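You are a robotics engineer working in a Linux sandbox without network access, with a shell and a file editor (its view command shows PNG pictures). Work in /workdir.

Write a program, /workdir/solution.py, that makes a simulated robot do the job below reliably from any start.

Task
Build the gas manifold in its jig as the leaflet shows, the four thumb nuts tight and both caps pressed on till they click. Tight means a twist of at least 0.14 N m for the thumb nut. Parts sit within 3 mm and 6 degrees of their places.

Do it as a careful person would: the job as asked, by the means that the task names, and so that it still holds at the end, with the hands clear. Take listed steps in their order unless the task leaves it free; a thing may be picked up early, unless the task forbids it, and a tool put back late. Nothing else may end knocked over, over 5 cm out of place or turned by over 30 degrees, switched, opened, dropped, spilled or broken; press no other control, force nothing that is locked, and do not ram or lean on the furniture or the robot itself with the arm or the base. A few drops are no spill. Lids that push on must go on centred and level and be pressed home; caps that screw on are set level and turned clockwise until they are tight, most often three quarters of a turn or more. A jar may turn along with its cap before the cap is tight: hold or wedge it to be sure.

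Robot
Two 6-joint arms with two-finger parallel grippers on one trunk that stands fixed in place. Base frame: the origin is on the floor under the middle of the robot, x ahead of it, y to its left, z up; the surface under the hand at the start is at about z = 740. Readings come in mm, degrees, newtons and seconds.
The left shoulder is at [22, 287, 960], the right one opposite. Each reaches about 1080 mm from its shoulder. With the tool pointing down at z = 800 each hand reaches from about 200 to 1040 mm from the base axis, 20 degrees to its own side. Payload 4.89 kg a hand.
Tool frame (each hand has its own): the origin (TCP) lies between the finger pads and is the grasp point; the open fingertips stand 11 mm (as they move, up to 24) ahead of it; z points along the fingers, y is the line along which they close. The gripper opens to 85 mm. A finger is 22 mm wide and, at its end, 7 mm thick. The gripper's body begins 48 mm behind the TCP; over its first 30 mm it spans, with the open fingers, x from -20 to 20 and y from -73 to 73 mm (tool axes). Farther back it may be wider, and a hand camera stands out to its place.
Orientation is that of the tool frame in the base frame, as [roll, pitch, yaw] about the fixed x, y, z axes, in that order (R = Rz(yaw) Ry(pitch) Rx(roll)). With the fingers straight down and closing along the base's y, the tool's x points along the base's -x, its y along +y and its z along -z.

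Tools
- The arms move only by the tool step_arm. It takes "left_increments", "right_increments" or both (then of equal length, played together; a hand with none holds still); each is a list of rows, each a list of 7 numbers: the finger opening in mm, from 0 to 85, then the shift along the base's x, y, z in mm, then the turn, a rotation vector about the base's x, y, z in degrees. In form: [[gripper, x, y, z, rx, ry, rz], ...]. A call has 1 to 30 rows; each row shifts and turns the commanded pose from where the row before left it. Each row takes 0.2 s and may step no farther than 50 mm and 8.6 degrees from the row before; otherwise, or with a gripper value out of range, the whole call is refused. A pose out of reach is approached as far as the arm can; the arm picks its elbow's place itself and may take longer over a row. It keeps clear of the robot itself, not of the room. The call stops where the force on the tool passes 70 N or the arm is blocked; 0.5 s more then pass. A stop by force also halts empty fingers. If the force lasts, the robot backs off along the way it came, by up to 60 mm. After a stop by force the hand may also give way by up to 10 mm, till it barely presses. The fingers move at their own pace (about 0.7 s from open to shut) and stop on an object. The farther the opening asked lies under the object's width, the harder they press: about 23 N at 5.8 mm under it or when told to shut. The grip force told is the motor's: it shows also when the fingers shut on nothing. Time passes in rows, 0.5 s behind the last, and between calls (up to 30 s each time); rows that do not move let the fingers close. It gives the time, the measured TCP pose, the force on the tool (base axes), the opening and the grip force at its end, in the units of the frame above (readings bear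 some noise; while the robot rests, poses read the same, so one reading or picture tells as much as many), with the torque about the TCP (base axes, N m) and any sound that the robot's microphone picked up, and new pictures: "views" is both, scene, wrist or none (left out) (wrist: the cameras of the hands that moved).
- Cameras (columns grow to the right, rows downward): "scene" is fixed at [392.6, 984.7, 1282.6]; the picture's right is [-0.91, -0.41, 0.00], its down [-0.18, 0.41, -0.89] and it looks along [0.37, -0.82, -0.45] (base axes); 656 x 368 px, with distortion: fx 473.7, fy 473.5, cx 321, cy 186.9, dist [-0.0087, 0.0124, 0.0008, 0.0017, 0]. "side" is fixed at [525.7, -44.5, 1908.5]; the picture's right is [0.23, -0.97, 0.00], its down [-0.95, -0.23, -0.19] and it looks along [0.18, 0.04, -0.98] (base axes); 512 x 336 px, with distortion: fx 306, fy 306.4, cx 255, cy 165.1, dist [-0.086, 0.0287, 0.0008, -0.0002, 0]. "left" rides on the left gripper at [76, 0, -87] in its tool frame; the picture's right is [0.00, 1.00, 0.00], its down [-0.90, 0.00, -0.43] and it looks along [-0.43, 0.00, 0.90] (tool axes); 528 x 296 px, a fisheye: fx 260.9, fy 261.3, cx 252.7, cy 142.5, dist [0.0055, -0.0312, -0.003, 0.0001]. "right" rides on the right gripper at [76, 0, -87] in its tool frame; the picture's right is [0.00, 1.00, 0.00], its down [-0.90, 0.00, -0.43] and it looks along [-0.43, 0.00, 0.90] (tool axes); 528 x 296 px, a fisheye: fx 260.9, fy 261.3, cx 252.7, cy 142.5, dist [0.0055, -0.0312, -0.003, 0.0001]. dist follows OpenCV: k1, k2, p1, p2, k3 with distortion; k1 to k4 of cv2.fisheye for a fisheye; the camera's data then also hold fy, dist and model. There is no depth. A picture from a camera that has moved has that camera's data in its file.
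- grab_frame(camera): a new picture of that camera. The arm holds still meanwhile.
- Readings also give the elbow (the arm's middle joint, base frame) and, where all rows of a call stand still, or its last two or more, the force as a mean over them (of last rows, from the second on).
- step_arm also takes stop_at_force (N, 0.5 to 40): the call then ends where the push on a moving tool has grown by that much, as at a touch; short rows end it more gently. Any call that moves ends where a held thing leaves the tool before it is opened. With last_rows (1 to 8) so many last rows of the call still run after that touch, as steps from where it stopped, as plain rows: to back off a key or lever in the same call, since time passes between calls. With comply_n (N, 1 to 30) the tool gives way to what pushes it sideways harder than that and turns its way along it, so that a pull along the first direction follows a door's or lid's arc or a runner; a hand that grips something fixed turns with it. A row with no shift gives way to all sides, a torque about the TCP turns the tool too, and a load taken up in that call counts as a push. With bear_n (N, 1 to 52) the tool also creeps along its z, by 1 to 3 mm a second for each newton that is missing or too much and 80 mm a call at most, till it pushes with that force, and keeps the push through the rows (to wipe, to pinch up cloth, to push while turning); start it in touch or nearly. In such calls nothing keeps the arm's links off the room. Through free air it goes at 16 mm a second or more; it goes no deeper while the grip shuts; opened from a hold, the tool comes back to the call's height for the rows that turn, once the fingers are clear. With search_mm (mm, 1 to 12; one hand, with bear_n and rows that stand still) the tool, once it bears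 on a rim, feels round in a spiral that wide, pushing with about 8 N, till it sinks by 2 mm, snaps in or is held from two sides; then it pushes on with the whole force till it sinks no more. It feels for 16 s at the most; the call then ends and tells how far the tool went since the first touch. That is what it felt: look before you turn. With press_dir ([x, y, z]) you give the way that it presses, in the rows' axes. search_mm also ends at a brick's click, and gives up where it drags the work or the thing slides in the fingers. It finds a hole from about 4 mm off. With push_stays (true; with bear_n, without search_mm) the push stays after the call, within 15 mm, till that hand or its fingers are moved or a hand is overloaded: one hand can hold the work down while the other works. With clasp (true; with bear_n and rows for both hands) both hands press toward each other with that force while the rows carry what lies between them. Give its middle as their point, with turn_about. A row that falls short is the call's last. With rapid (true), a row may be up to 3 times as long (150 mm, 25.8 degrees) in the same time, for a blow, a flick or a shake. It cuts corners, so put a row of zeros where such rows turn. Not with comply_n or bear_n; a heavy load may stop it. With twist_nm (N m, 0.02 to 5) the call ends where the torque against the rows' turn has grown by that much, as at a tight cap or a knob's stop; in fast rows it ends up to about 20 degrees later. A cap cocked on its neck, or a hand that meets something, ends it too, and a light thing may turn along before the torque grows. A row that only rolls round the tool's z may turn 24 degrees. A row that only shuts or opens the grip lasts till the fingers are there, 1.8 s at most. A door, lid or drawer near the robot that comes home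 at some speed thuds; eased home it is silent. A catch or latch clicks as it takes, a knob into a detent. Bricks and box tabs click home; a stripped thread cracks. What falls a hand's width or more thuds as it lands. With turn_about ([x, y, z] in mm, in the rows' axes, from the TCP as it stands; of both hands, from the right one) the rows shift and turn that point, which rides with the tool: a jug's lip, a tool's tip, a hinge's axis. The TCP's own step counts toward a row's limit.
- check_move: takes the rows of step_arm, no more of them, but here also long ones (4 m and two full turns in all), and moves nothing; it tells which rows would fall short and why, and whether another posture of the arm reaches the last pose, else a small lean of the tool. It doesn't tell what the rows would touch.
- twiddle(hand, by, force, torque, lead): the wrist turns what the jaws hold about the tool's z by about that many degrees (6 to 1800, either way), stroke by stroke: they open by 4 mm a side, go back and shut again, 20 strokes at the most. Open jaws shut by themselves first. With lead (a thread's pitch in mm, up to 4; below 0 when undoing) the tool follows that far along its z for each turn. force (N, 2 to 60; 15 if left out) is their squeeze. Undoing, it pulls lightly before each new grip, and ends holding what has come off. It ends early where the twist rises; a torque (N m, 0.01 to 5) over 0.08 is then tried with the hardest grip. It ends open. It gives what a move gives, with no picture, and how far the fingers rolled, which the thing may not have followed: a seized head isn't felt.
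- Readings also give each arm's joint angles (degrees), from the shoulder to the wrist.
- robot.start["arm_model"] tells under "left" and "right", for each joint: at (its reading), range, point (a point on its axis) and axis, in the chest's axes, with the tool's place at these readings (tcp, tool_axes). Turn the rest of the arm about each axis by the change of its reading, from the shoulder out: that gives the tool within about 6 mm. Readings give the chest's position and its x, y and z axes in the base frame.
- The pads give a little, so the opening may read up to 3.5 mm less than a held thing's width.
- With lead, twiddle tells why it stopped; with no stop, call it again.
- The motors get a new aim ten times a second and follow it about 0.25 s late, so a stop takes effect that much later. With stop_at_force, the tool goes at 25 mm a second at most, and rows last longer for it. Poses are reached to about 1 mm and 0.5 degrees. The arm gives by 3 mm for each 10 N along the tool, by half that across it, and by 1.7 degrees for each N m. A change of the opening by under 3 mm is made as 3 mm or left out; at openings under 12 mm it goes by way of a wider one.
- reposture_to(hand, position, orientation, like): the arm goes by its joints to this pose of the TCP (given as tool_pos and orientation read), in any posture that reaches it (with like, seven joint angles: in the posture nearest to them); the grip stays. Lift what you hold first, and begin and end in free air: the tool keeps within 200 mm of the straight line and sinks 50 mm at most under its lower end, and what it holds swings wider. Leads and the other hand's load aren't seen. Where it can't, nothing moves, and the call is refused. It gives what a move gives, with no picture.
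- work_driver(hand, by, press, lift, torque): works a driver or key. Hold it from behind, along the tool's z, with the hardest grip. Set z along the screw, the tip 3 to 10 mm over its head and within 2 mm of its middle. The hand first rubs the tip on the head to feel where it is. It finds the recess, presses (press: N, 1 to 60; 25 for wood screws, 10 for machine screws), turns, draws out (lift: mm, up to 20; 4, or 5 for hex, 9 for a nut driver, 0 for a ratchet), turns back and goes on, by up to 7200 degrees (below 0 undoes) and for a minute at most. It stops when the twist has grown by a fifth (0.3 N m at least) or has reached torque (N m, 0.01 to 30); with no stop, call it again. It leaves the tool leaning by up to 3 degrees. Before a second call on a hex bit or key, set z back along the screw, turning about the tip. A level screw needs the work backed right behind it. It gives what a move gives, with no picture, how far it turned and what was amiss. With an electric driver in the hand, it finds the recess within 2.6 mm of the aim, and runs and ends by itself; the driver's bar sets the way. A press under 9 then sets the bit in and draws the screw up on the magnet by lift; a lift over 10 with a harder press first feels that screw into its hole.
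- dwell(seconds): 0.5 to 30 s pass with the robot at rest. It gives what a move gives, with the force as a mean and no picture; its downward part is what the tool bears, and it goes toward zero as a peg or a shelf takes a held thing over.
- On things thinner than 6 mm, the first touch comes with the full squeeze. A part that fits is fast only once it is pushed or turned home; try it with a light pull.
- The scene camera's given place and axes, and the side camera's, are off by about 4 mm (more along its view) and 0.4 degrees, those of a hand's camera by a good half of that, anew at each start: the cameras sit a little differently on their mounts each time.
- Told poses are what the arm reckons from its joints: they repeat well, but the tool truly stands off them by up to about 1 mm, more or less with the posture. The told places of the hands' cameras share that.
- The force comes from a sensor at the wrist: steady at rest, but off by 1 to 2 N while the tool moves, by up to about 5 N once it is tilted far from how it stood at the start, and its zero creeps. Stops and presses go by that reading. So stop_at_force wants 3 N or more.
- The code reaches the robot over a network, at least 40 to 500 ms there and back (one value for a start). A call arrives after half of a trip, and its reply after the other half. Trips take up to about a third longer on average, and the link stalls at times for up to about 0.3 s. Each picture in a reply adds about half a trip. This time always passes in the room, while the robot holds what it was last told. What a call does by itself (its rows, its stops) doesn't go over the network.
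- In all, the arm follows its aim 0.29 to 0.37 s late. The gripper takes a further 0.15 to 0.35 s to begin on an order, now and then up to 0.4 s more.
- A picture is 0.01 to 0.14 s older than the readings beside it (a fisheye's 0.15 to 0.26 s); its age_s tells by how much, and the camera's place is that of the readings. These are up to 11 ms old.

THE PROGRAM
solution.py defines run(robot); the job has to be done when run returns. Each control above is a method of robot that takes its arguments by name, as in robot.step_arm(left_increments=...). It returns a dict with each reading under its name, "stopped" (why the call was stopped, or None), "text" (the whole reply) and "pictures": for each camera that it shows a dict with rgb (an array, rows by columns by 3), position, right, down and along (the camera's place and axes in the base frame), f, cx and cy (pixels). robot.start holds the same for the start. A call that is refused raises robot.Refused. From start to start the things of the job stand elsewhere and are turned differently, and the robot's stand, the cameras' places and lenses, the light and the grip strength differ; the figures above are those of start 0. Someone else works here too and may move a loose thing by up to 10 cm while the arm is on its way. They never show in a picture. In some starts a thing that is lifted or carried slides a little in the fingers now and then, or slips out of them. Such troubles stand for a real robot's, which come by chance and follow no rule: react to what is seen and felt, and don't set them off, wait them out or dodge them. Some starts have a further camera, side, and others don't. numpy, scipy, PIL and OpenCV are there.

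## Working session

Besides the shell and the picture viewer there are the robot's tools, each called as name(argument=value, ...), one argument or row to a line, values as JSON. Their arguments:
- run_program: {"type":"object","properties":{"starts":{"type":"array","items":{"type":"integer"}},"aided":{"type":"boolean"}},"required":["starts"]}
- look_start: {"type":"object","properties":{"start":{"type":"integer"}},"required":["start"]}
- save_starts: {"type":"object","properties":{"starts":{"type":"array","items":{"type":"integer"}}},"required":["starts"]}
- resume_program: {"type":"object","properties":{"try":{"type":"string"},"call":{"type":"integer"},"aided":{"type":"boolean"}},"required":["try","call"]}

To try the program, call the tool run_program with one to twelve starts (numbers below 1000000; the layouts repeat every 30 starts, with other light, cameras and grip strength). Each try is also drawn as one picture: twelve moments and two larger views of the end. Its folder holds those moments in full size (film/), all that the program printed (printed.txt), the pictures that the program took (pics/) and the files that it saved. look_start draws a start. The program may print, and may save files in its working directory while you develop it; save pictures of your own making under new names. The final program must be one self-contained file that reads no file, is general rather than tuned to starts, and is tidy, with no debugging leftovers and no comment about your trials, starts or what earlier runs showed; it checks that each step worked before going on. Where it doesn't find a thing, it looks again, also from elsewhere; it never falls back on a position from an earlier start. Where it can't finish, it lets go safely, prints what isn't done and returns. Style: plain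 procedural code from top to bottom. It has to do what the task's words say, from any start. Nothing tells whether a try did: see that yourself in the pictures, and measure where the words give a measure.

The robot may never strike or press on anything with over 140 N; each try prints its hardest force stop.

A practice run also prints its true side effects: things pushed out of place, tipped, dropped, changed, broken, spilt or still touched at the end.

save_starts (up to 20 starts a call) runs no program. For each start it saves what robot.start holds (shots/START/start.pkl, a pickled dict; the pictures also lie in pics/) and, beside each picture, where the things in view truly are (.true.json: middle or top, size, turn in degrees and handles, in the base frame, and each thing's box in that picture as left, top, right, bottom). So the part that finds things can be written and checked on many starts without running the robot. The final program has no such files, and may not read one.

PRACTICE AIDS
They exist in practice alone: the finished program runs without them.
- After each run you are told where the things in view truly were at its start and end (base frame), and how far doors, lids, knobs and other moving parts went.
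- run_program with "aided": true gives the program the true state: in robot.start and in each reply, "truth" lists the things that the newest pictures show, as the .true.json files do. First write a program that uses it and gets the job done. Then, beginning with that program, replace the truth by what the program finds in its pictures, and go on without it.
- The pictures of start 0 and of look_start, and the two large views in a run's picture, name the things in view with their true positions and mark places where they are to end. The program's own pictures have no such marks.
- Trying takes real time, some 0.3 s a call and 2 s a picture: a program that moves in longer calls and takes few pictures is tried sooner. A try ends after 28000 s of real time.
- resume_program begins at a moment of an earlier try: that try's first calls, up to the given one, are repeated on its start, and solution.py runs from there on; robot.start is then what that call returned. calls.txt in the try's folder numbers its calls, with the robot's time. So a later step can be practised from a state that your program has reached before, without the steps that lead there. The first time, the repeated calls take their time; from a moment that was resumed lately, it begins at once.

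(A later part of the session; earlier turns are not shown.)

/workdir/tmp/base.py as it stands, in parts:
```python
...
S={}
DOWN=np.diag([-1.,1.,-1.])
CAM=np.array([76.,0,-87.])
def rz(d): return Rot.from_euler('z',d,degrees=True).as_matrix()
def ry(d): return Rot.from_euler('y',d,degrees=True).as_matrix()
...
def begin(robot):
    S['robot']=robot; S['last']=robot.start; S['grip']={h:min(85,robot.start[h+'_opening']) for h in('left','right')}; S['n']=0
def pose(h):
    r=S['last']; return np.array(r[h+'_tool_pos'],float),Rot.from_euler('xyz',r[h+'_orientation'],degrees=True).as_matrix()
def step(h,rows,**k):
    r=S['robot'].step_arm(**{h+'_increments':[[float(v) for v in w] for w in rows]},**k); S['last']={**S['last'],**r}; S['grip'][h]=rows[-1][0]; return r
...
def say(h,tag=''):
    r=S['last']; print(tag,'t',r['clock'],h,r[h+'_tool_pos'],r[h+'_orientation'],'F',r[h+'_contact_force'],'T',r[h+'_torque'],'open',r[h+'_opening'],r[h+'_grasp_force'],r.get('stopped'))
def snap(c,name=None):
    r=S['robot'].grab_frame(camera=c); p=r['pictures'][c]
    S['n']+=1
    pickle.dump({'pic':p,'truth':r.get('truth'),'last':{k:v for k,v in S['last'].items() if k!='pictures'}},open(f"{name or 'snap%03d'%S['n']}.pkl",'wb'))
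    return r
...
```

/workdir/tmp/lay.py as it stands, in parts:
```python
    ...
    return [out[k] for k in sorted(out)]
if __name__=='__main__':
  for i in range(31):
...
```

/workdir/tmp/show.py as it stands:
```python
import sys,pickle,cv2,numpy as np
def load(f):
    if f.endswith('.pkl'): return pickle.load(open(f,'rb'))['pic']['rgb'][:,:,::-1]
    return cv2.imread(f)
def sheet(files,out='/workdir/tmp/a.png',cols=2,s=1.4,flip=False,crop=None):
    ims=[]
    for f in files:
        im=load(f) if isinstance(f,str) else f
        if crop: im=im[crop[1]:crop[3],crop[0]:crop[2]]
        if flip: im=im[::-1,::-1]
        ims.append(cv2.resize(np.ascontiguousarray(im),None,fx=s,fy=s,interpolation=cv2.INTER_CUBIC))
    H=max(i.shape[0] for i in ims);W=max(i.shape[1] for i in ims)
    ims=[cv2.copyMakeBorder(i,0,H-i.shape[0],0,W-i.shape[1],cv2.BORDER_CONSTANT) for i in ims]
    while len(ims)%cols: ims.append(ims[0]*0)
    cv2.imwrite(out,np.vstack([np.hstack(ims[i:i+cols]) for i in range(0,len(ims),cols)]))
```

View /workdir/tmp/a.png

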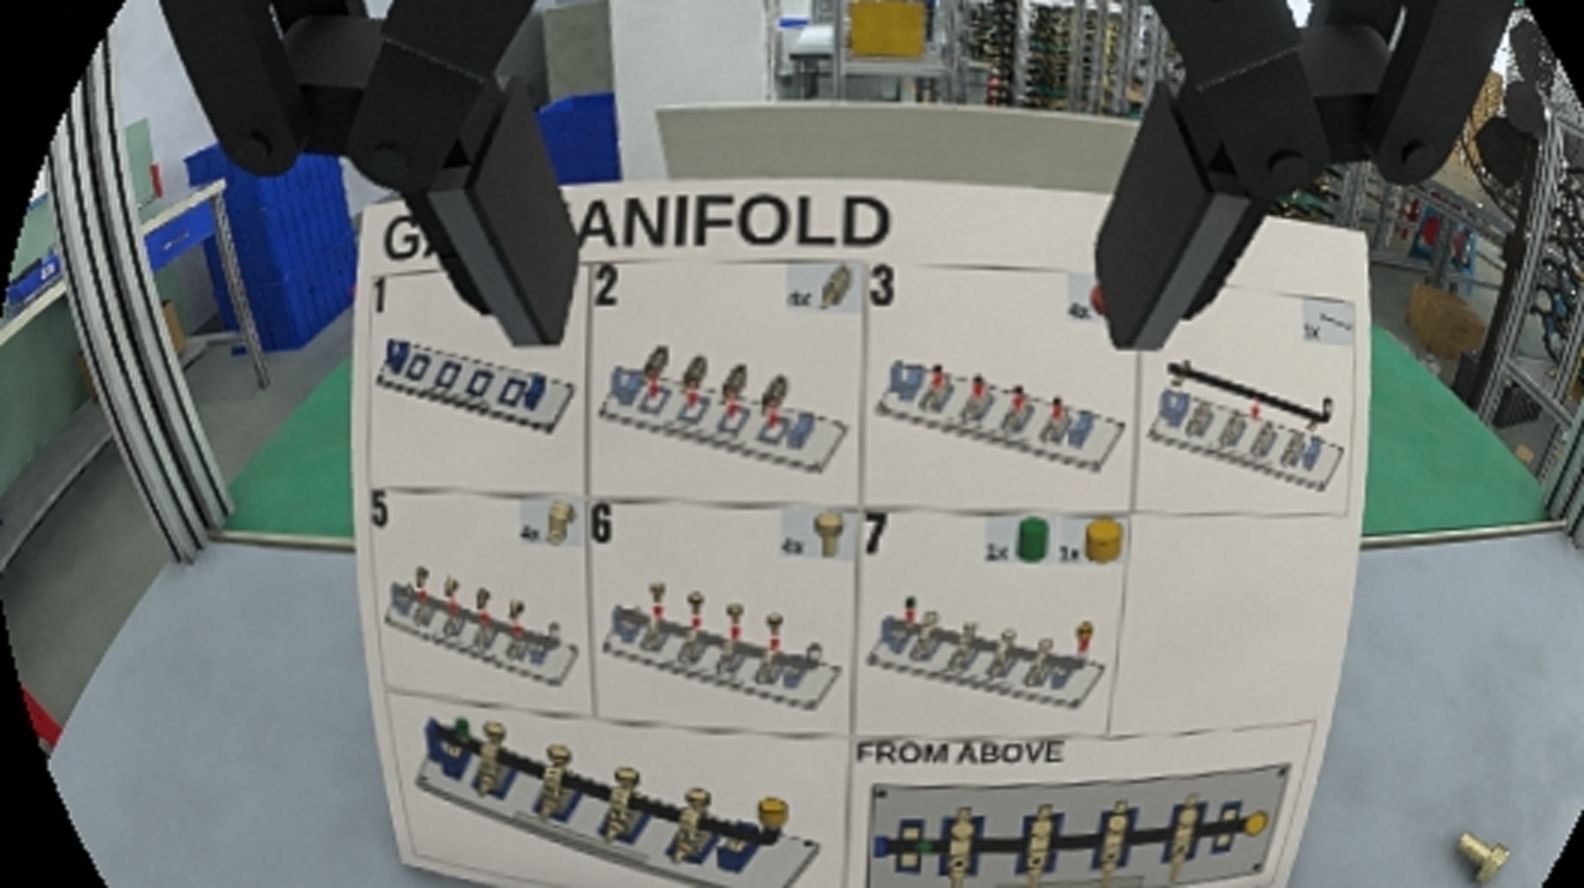

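View /workdir/tmp/b.png

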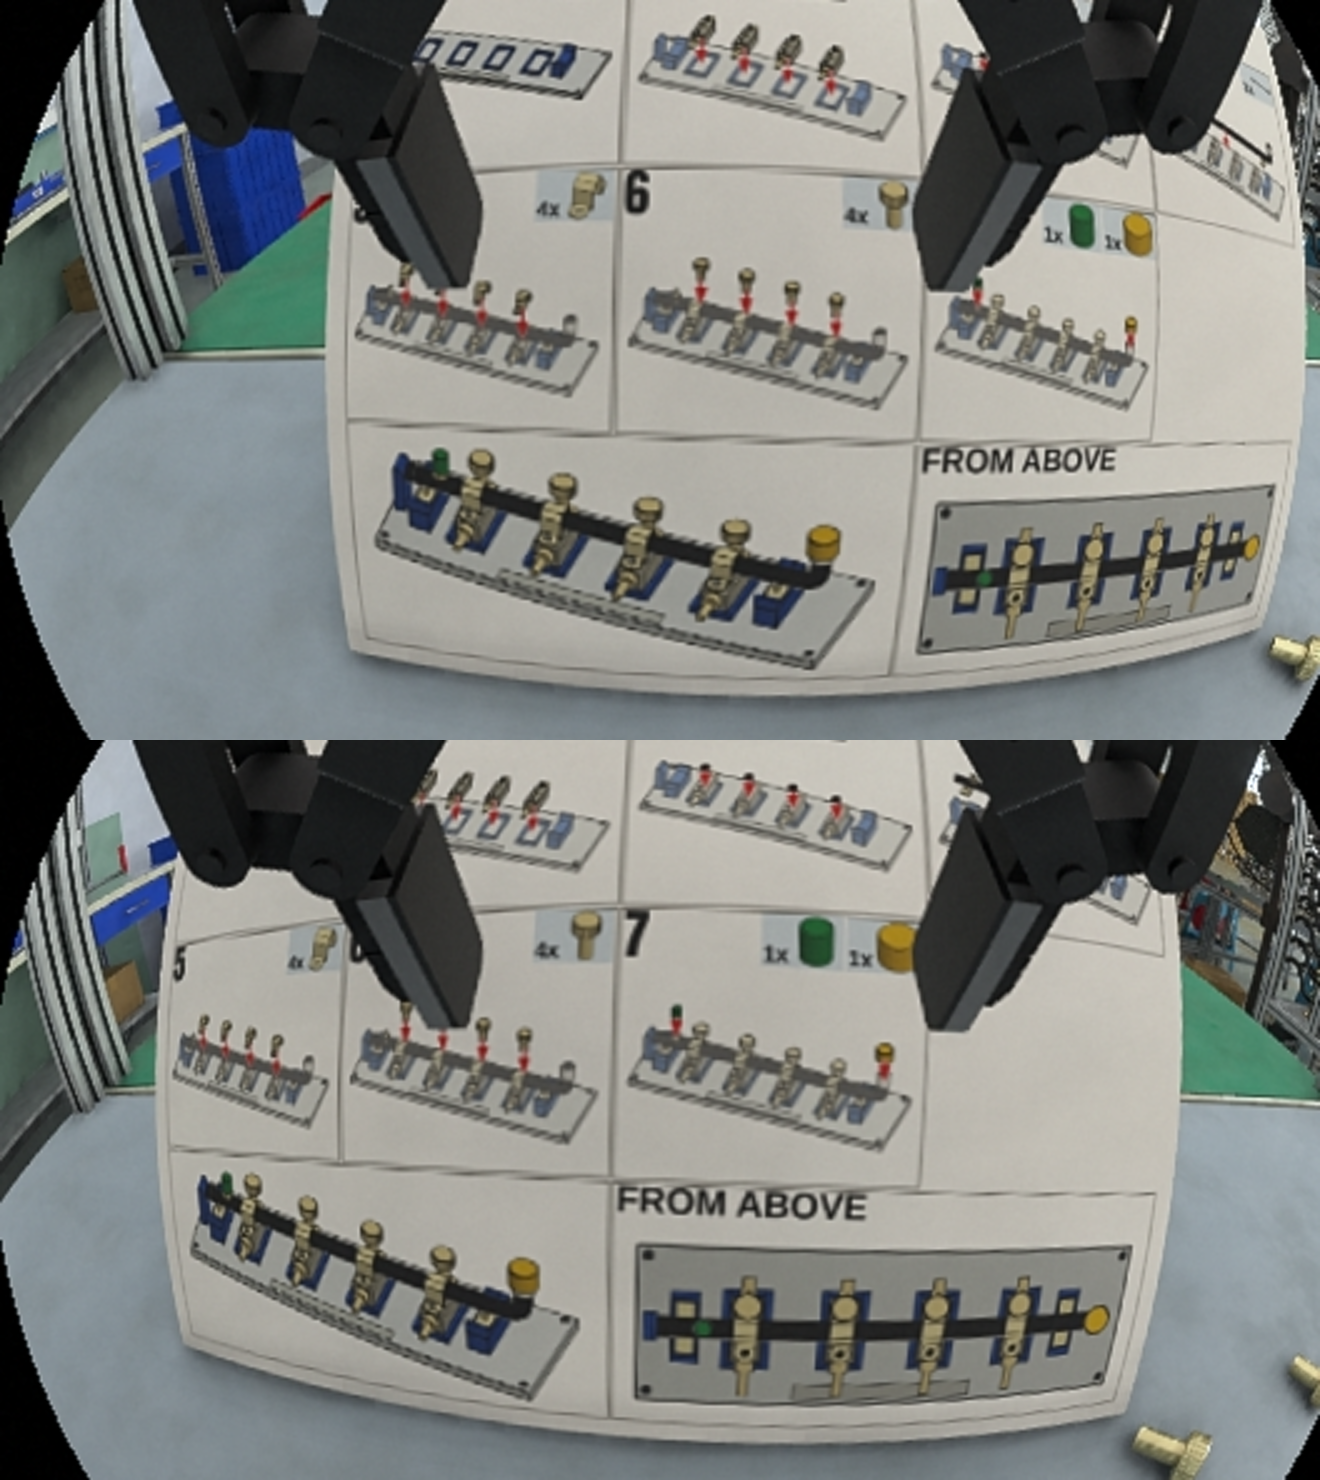

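```bash
cd /workdir/tmp; python3 -c "
from show import *
d='/workdir/runs/004_start0/snap%03d.pkl'
sheet([d%9,d%10,d%11,d%12],'a.png',2,1.7,True)
sheet([d%13,d%14,d%15,d%16],'b.png',2,1.7,True)
"
```

```text
(no output)
```

View /workdir/tmp/a.png

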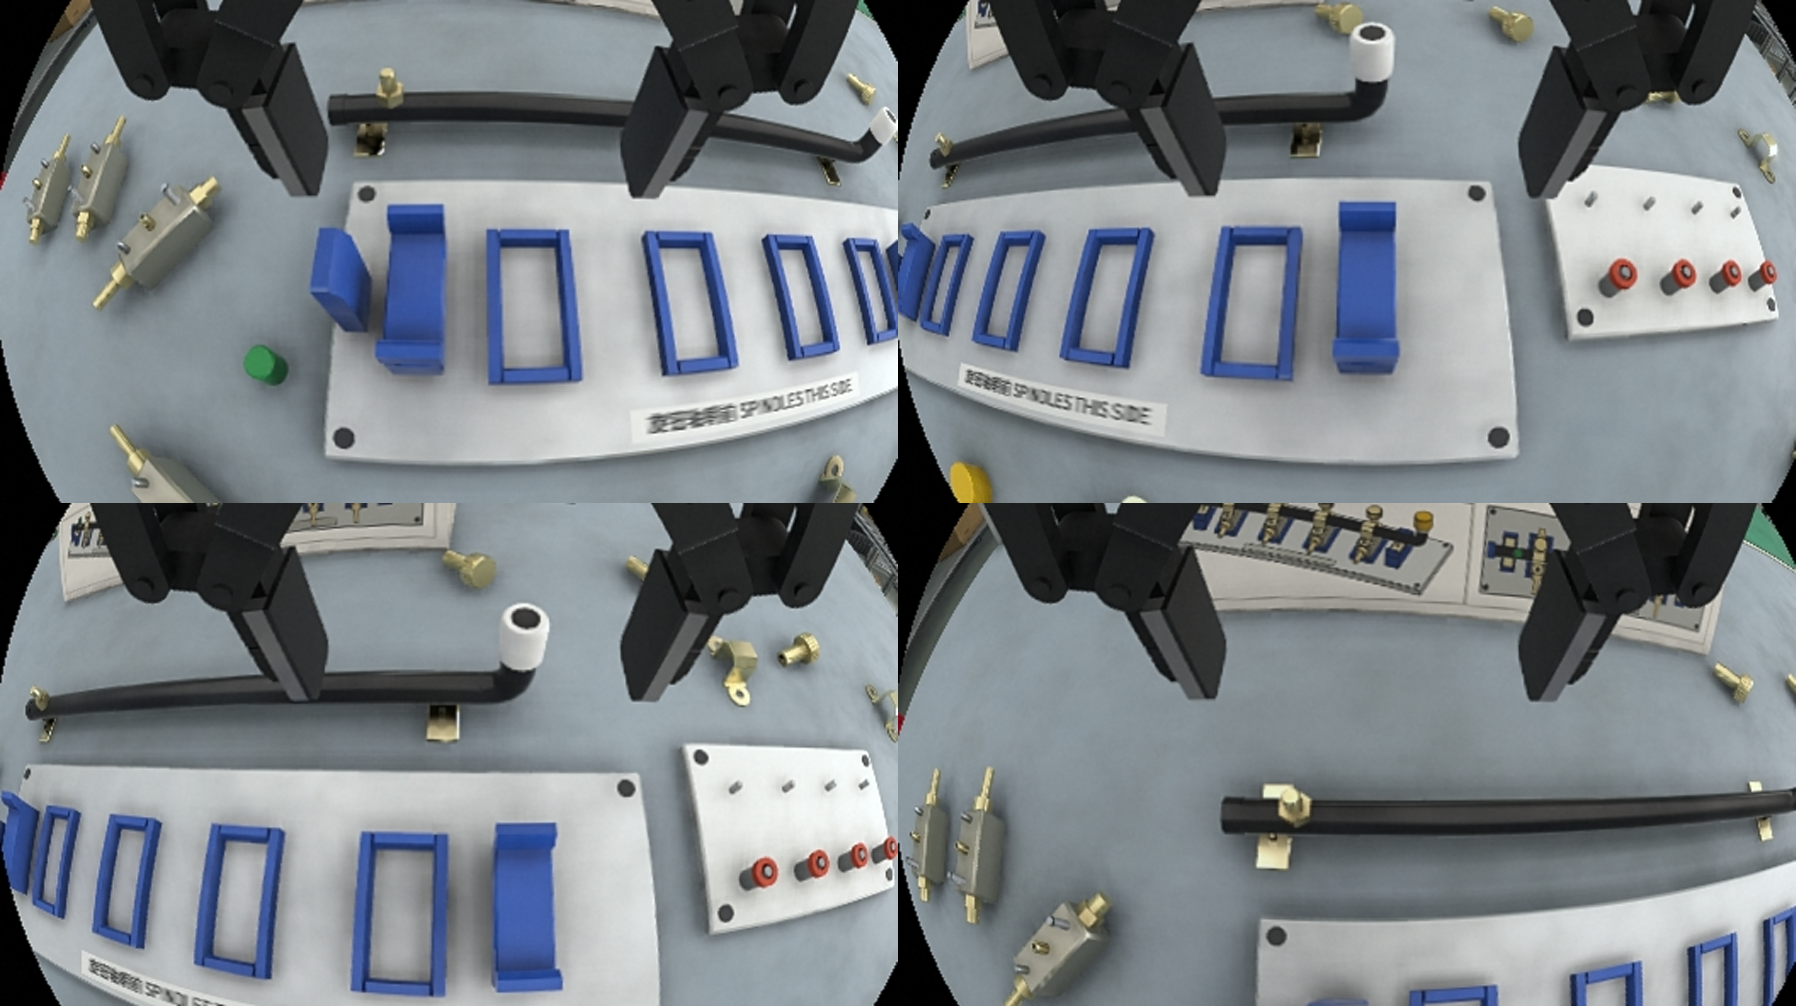

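View /workdir/tmp/b.png

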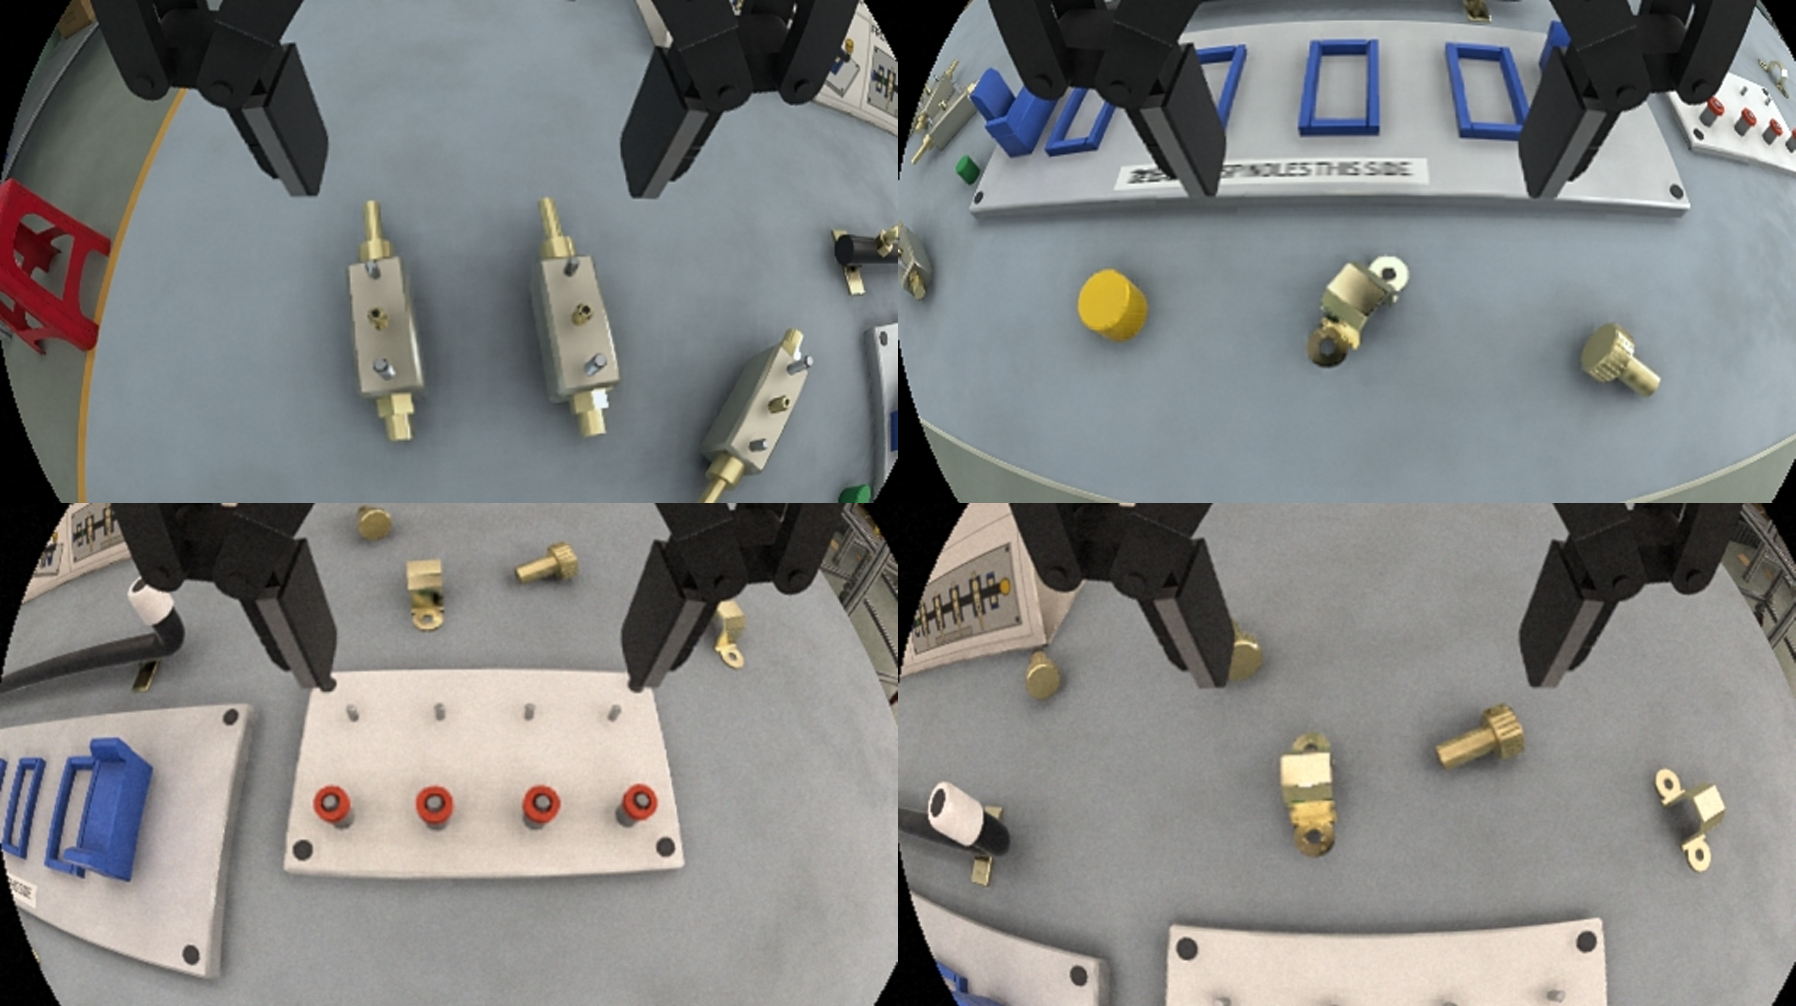

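```bash
cd /workdir; cat >> tmp/base.py <<'E'
def yaw_of(R):
    y=R[:,1]; return np.degrees(np.arctan2(-y[0],y[1]))
def fly(h,p,yaw,pitch=0,g=None,**k):
    """yaw interpolated without wrapping"""
    p0,R0=pose(h); y0=S.setdefault('yaw',{}).get(h,0); t0=S.setdefault('pitch',{}).get(h,0); g=S['grip'][h] if g is None else g
    p=np.array(p,float); n=int(max(1,np.ceil(np.linalg.norm(p-p0)/45),np.ceil((np.hypot(yaw-y0,pitch-t0)+1)/7.5)))
    rows=[];Rp=R0
    for i in range(1,n+1):
        R=rz(y0+(yaw-y0)*i/n)@ry(-(t0+(pitch-t0)*i/n))@DOWN
        rows.append([g,*((p-p0)/n),*Rot.from_matrix(R@Rp.T).as_rotvec(degrees=True)]); Rp=R
    S['yaw'][h]=yaw;S['pitch'][h]=pitch
    for i in range(0,n,30):
        r=step(h,rows[i:i+30],**k)
        if r['stopped']: print('STOP',r['stopped']); break
    return r
def view(h,t,yaw,pitch,d,name=None,up=0):
    R=rz(yaw)@ry(-pitch)@DOWN
    p=np.array(t)-d*R@np.array([-.4287,0,.9035])-R@CAM
    if up: fly(h,pose(h)[0]+[0,0,up],S['yaw'][h],S['pitch'][h]); fly(h,p+[0,0,up],yaw,pitch)
    fly(h,p,yaw,pitch); S['last']={**S['last'],**S['robot'].dwell(seconds=0.5)}; snap(h,name)
E
cat tmp/base.py > solution.py; cat >> solution.py <<'E'
def run(robot):
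    t0=time.time()
    begin(robot)
    h='left'
    for y in (-150,-100,-50,0,50,100,150):
        R=rz(y)@DOWN
        fly(h,[790,180,900],y,0); S['last']={**S['last'],**robot.dwell(seconds=0.5)}; snap(h,f'calL{y}'); say(h)
    for y,p in ((90,30),(0,30),(0,-25),(-90,30)):
        view(h,[800,150,750],y,p,230,f'calLt{y}_{p}'); say(h)
    for y,p in ((-90,0),(-60,40),(0,0),(0,40),(90,40)):
        view(h,[800,260,770],y,p,140,f'jig{y}_{p}',30); say(h)
    for y,p in ((59,0),(-31,0),(-31,45),(-121,0),(-121,35)):
        view(h,[707,381,770],y,p,120,f'valve{y}_{p}',40); say(h)
    for y,p in ((-38,0),(-38,45),(52,0),(52,48)):
        view(h,[690,65,755],y,p,120,f'saddle{y}_{p}',50); say(h)
    view(h,[686,171,755],0,45,120,f'cap',40)
    view(h,[915,300,775],0,0,140,f'pipeA',60)
    view(h,[915,300,775],-90,35,130,f'pipeB',60)
    view(h,[915,300,775],0,35,130,f'pipeC',60)
    fly(h,[800,400,1000],0,0)
    fly(h,[500,400,1100],0,0)
    h='right'
    for y in (-150,-100,-50,0,50,100,150):
        fly(h,[790,-120,900],y,0); S['last']={**S['last'],**robot.dwell(seconds=0.5)}; snap(h,f'calR{y}'); say(h)
    for y,p in ((90,30),(0,30),(0,-25),(-90,30)):
        view(h,[800,-150,750],y,p,230,f'calRt{y}_{p}'); say(h)
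    for y,p in ((0,0),(0,45),(90,45)):
        view(h,[830,-245,765],y,p,120,f'tray{y}_{p}',40); say(h)
    for y,p in ((77,0),(-13,0),(-13,48)):
        view(h,[661,-45,755],y,p,120,f'nut{y}_{p}',50); say(h)
    view(h,[915,-40,785],0,25,135,f'pipeD',60)
    view(h,[915,-40,785],80,35,135,f'pipeE',60)
    print(time.time()-t0)
E
```

```text
(no output)
```

run_program(
  starts=[0],
  aided=true,
)

```text
start 0: the program ran to its end; ended at 257 s after 198 calls; force stops 0; side effects: none; picture: runs/005_start0/film.png
truly, at the start (base frame, mm): manifold pipe middle [915.0, 134.0, 773.0], turned -91.0 degrees; stud valve middle [890.0, 501.0, 760.0], turned 97.0 degrees; pipe saddle middle [930.0, -370.0, 752.0], turned 107.0 degrees; stud valve middle [707.0, 381.0, 760.0], turned 149.0 degrees; pipe saddle middle [690.0, 65.0, 752.0], turned 52.0 degrees; stud valve middle [834.0, 422.0, 760.0], turned -132.0 degrees; spigot seal middle [814.0, -245.0, 764.0], turned -90.0 degrees; pipe saddle middle [948.0, -194.0, 752.0], turned 95.0 degrees; stud valve middle [889.0, 575.0, 760.0], turned 101.0 degrees; spigot seal middle [814.0, -285.0, 764.0], turned -90.0 degrees; pipe saddle middle [683.0, -322.0, 752.0], turned 62.0 degrees; thumb nut middle [1024.0, -151.0, 749.0], turned -48.0 degrees; thumb nut middle [1019.0, -24.0, 749.0], turned -29.0 degrees; thumb nut middle [661.0, -45.0, 749.0], turned 167.0 degrees; thumb nut middle [967.0, -264.0, 749.0], turned 38.0 degrees; inlet dust cap middle [686.0, 171.0, 749.0], turned 4.0 degrees
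truly, at the end (base frame, mm): manifold pipe middle [915.0, 134.0, 773.0], turned -91.0 degrees; stud valve middle [890.0, 501.0, 760.0], turned 97.0 degrees; pipe saddle middle [930.0, -370.0, 752.0], turned 107.0 degrees; stud valve middle [707.0, 381.0, 760.0], turned 149.0 degrees; pipe saddle middle [690.0, 65.0, 752.0], turned 52.0 degrees; stud valve middle [834.0, 422.0, 760.0], turned -132.0 degrees; pipe saddle middle [948.0, -194.0, 752.0], turned 95.0 degrees; stud valve middle [889.0, 575.0, 760.0], turned 101.0 degrees; pipe saddle middle [683.0, -322.0, 752.0], turned 62.0 degrees; thumb nut middle [1024.0, -151.0, 749.0], turned -48.0 degrees; thumb nut middle [1019.0, -24.0, 749.0], turned -29.0 degrees; thumb nut middle [661.0, -45.0, 749.0], turned 167.0 degrees; thumb nut middle [967.0, -264.0, 749.0], turned 38.0 degrees; inlet dust cap middle [686.0, 171.0, 749.0], turned 4.0 degrees; test point cap middle [777.0, 341.0, 748.0], turned -119.0 degrees; leaflet middle [1152.0, 194.0, 873.0], turned -93.0 degrees
, 776.3] [-179.9, -0.1, 141.8] F [0.5, -0.1, 0.5] T [0.03, 0.07, 0.0] open 85.2 0.0 None
 t 117.2 left [691.8, 63.5, 787.2] [-179.7, 44.7, 142.2] F [1.9, 1.6, -0.1] T [-0.08, 0.3, -0.2] open 85.2 0.1 None
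 t 124.6 left [705.0, 85.1, 776.4] [-179.9, 0.2, -128.3] F [0.3, -0.5, 0.4] T [0.09, 0.04, 0.0] open 85.2 0.0 None
 t 130.5 left [690.4, 66.1, 787.1] [-180.0, 48.0, -127.9] F [-0.3, 0.7, -0.6] T [-0.02, -0.01, -0.02] open 85.2 0.2 None
 t 167.8 right [790.5, -120.8, 900.6] [179.9, 0.2, 30.4] F [-0.6, 0.2, 0.0] T [-0.07, -0.11, 0.01] open 85.2 0.1 None
 t 171.3 right [790.6, -120.5, 899.7] [-179.9, -0.2, 79.5] F [-0.2, 0.2, -0.5] T [-0.03, -0.05, 0.0] open 85.2 0.0 None
 t 174.8 right [789.5, -119.7, 900.0] [-180.0, -0.2, 130.0] F [0.2, 0.4, -0.3] T [-0.08, 0.01, 0.0] open 85.2 0.0 None
 t 178.3 right [790.2, -119.3, 899.7] [-179.8, 0.3, -179.8] F [-0.1, 0.3, -0.4] T [-0.07, -0.04, -0.01] open 85.2 0.1 None
 t 181.8 right [790.2, -120.0, 900.2] [179.7, 0.2, -130.1] F [-0.3, 0.1, -0.1] T [-0.02, -0.06, 0.02] open 85.2 0.0 None
 t 185.3 right [790.2, -119.8, 900.2] [-179.9, -0.1, -80.0] F [0.0, 0.1, -0.6] T [-0.01, -0.03, 0.01] open 85.2 0.0 None
 t 188.8 right [790.2, -119.8, 900.3] [-180.0, -0.1, -30.1] F [-0.6, 0.3, -0.3] T [-0.04, -0.09, 0.01] open 85.2 0.1 None
 t 192.9 right [799.6, -230.1, 843.0] [179.9, 29.9, -90.0] F [0.3, 0.2, -0.6] T [-0.04, 0.05, 0.02] open 85.2 0.0 None
 t 197.7 right [720.9, -150.3, 842.5] [180.0, 30.1, -180.0] F [0.5, 0.4, 1.1] T [-0.15, 0.11, 0.01] open 85.2 0.1 None
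 t 201.4 right [825.7, -149.7, 867.9] [-180.0, -22.8, -179.9] F [0.3, -0.1, -1.9] T [0.06, 0.16, 0.01] open 85.2 0.1 None
 t 206.5 right [800.1, -70.1, 843.8] [-179.8, 29.6, 90.2] F [-0.2, 1.1, -0.5] T [-0.16, -0.03, 0.08] open 85.2 0.0 None
 t 213.2 right [854.5, -245.5, 785.9] [-179.7, 0.3, 179.8] F [0.1, 0.0, 0.0] T [-0.01, 0.01, 0.01] open 85.2 0.0 None
 t 218.7 right [832.4, -245.2, 796.3] [179.9, 45.1, -180.0] F [0.3, 1.2, 2.3] T [-0.27, 0.2, -0.06] open 85.2 0.0 None
 t 225.4 right [829.7, -242.7, 797.6] [-179.5, 44.9, -89.6] F [0.8, -0.3, -0.8] T [0.02, 0.09, 0.09] open 85.2 0.0 None
 t 231.3 right [666.5, -20.9, 776.7] [-179.8, -0.3, -103.0] F [-0.1, 0.2, -0.1] T [-0.02, -0.01, 0.01] open 85.2 0.0 None
 t 238.4 right [684.5, -50.6, 777.0] [-179.9, -0.2, 167.0] F [0.1, 0.5, -0.1] T [-0.09, 0.01, 0.03] open 85.2 0.1 None
 t 244.5 right [661.6, -45.1, 786.9] [179.9, 48.3, 166.8] F [-0.4, 1.6, 2.4] T [-0.23, 0.19, -0.08] open 85.2 0.0 None
302.2602770328522
```

```bash
cd /workdir; tail -3 runs/005_start0/printed.txt; grep -c STOP runs/005_start0/printed.txt
```

```text
 t 238.4 right [684.5, -50.6, 777.0] [-179.9, -0.2, 167.0] F [0.1, 0.5, -0.1] T [-0.09, 0.01, 0.03] open 85.2 0.1 None
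 t 244.5 right [661.6, -45.1, 786.9] [179.9, 48.3, 166.8] F [-0.4, 1.6, 2.4] T [-0.23, 0.19, -0.08] open 85.2 0.0 None
302.2602770328522
0
```

```bash
cd /workdir/tmp; python3 -c "
from show import *
d='/workdir/runs/005_start0/%s.pkl'
sheet([d%n for n in ['valve59_0','valve-31_0','valve-31_45','valve-121_0','valve-121_35','cap']],'a.png',2,2.6,True,(110,30,400,250))
sheet([d%n for n in ['saddle-38_0','saddle-38_45','saddle52_0','saddle52_48','nut77_0','nut-13_0','nut-13_48','tray0_0','tray0_45']],'b.png',3,3.2,True,(173,80,333,210))
"
```

```text
(no output)
```

View /workdir/tmp/a.png

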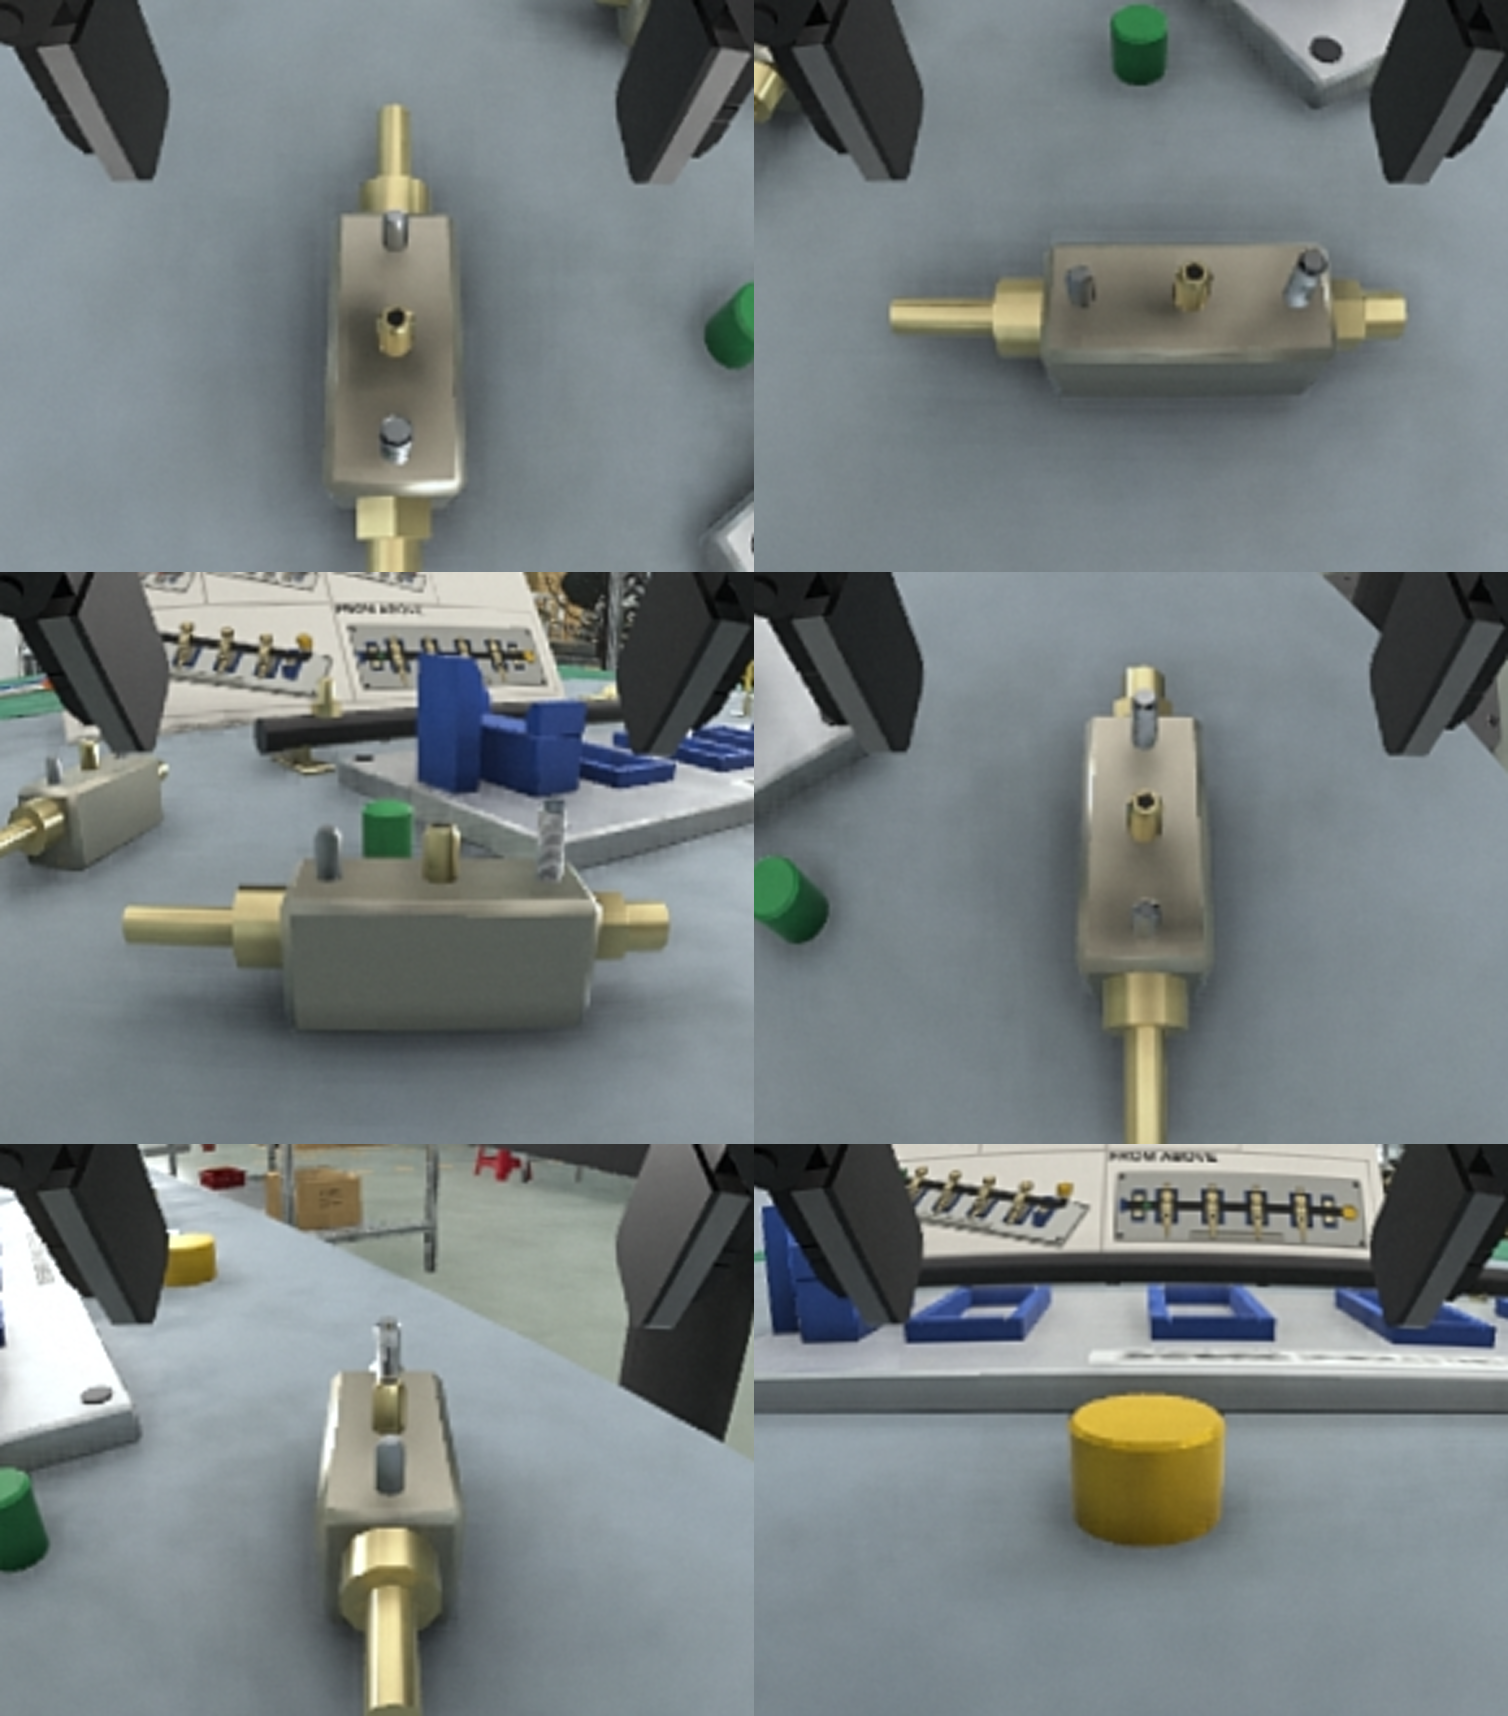

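View /workdir/tmp/b.png

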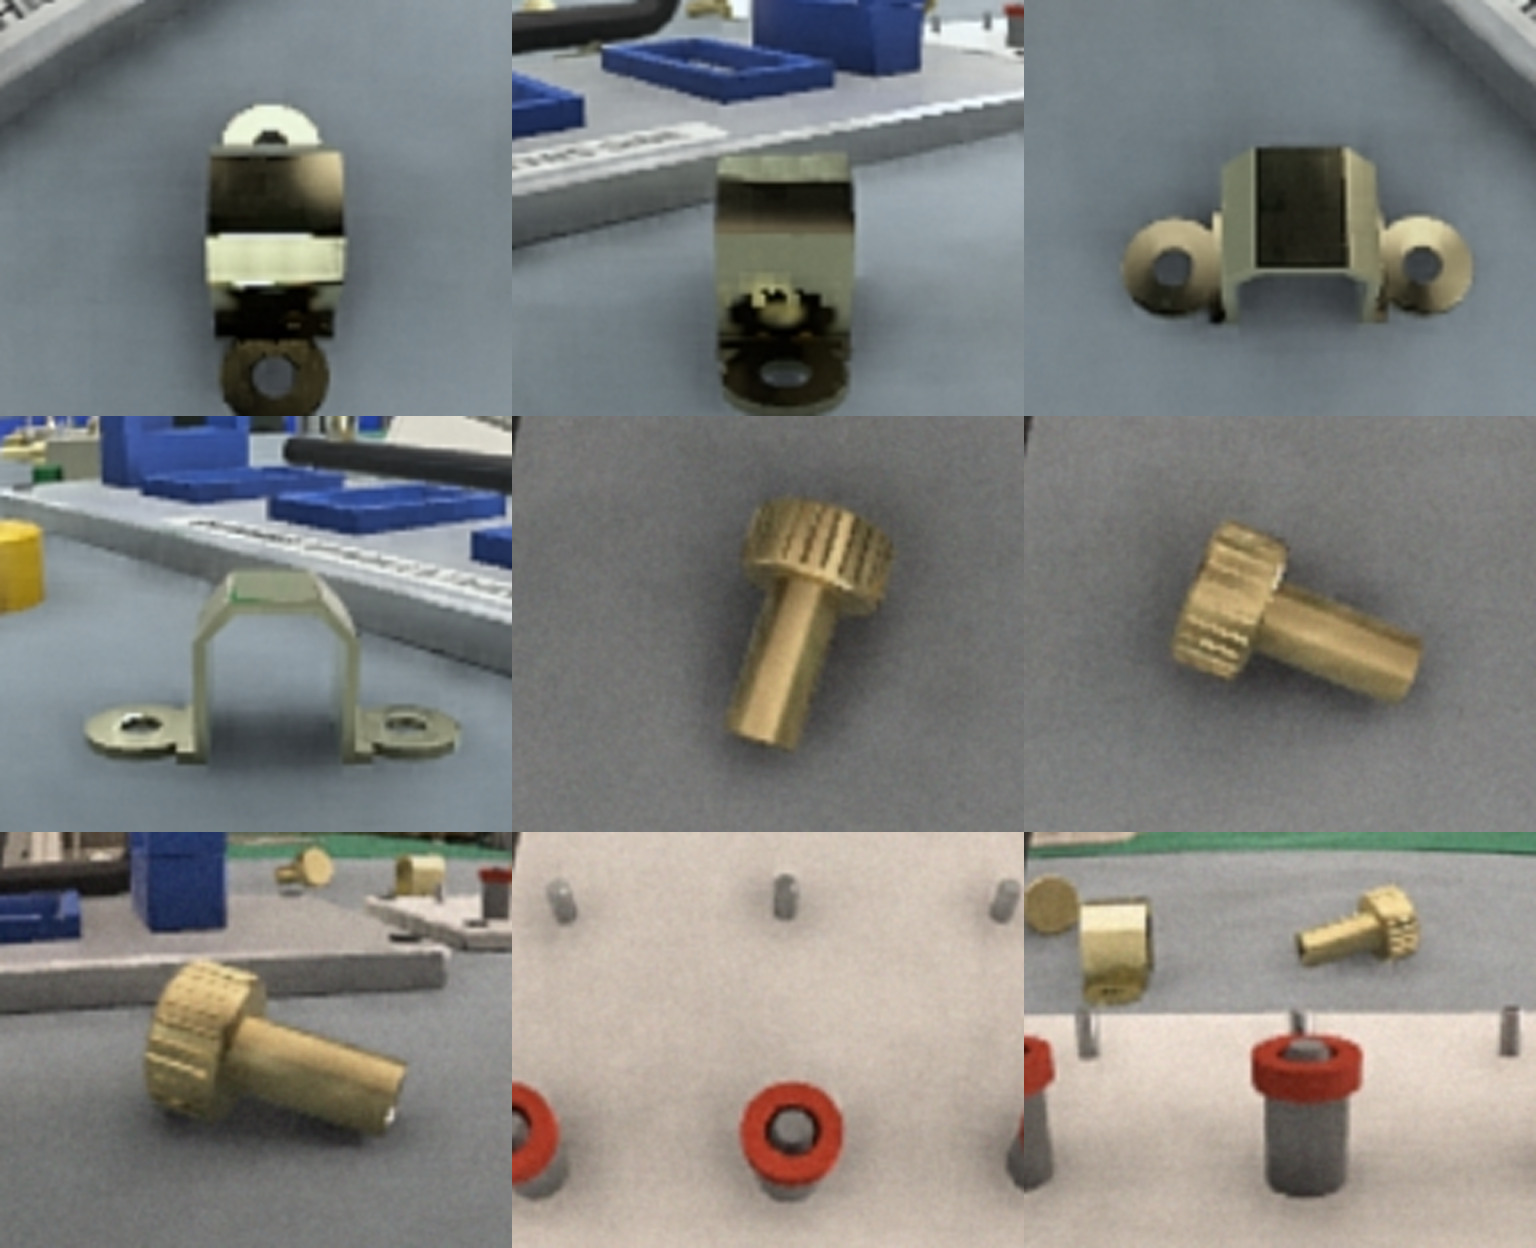

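```bash
cd /workdir/tmp; cat > cam.py <<'E'
import numpy as np, cv2, pickle
from scipy.spatial.transform import Rotation as Rot
from scipy.optimize import least_squares
def getcam(p,corr=None):
    C=np.array([p['right'],p['down'],p['along']],float).T
    u,_,v=np.linalg.svd(C); C=u@v
    o=np.array(p['position'],float)
    if corr is not None:
        o=o+C@corr[:3]; C=C@Rot.from_rotvec(corr[3:6],degrees=True).as_matrix()
    return dict(o=o,C=C,f=np.array([p['f'],p['fy']]),c=np.array([p['cx'],p['cy']]),k=np.array(p['dist']),rgb=p['rgb'])
def proj(c,P):
    q=(np.asarray(P,float)-c['o'])@c['C']; r=np.hypot(q[...,0],q[...,1])+1e-9; t=np.arctan2(r,q[...,2]); k=c['k']; t2=t*t
    td=t*(1+t2*(k[0]+t2*(k[1]+t2*(k[2]+t2*k[3]))))
    return q[...,:2]*(td/r)[...,None]*c['f']+c['c']
def rays(c,uv):
    m=(np.asarray(uv,float)-c['c'])/c['f']; td=np.hypot(m[...,0],m[...,1])+1e-9; t=td.copy(); k=c['k']
    for _ in range(12):
        t2=t*t; t=td/(1+t2*(k[0]+t2*(k[1]+t2*(k[2]+t2*k[3]))))
    return np.concatenate([m*(np.sin(t)/td)[...,None],np.cos(t)[...,None]],-1)@c['C'].T
def onz(c,uv,z):
    d=rays(c,uv); return c['o']+d*((z-c['o'][2])/d[...,2])[...,None]
def plane(c,o,a,b,na,nb,res,interp=cv2.INTER_CUBIC):
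    "image with columns along a, rows along b, centred at o"
    i,j=np.meshgrid((np.arange(na)-(na-1)/2)*res,(np.arange(nb)-(nb-1)/2)*res)
    uv=proj(c,np.array(o)+i[...,None]*np.array(a)+j[...,None]*np.array(b)).astype(np.float32)
    return cv2.remap(c['rgb'],uv[...,0],uv[...,1],interp)
def load(f): return pickle.load(open(f,'rb'))
E
cat > cal1.py <<'E'
from cam import *
import glob
def dot(c,P):
    P=np.array(P,float)
    uv=proj(c,P)
    if not(15<uv[0]<513 and 8<uv[1]<288): return None
    for it in range(2):
        im=plane(c,P,[1,0,0],[0,1,0],81,81,.25).astype(float).mean(2)
        if it==0: im=plane(c,P,[1,0,0],[0,1,0],121,121,.25).astype(float).mean(2)
        n=im.shape[0]
        bg=np.percentile(im,70); m=(im<bg*.55).astype(np.uint8)
        N,l,st,ce=cv2.connectedComponentsWithStats(m)
        ok=[k for k in range(1,N) if 500<st[k,4]<1200 and abs(st[k,2]-st[k,3])<7]
        if len(ok)!=1: return None
        k=ok[0]; w=np.clip((bg*.8-im)/(bg*.4),0,1)*cv2.dilate((l==k).astype(np.uint8),np.ones((7,7)))
        j,i=np.mgrid[:n,:n]; P=P+[((w*i).sum()/w.sum()-(n-1)/2)*.25,((w*j).sum()/w.sum()-(n-1)/2)*.25,0]
    return proj(c,P)
if __name__=='__main__':
    c=getcam(load('../runs/005_start0/calL0.pkl')['pic']); a=plane(c,[800,50,750],[0,-1,0],[-1,0,0],1500,400,.5)
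    c=getcam(load('../runs/005_start0/calR0.pkl')['pic']); b=plane(c,[800,50,750],[0,-1,0],[-1,0,0],1500,400,.5)
    im=np.vstack([a,b])[:,:,::-1].copy()
    for y in range(-300,450,50): cv2.putText(im,str(y),(int(750-(y-50)*2),395),0,.5,(0,0,255)); cv2.line(im,(int(750-(y-50)*2),380),(int(750-(y-50)*2),420),(0,0,255))
    cv2.imwrite('a.png',im)
E
python3 cal1.py
```

```text
(no output)
```

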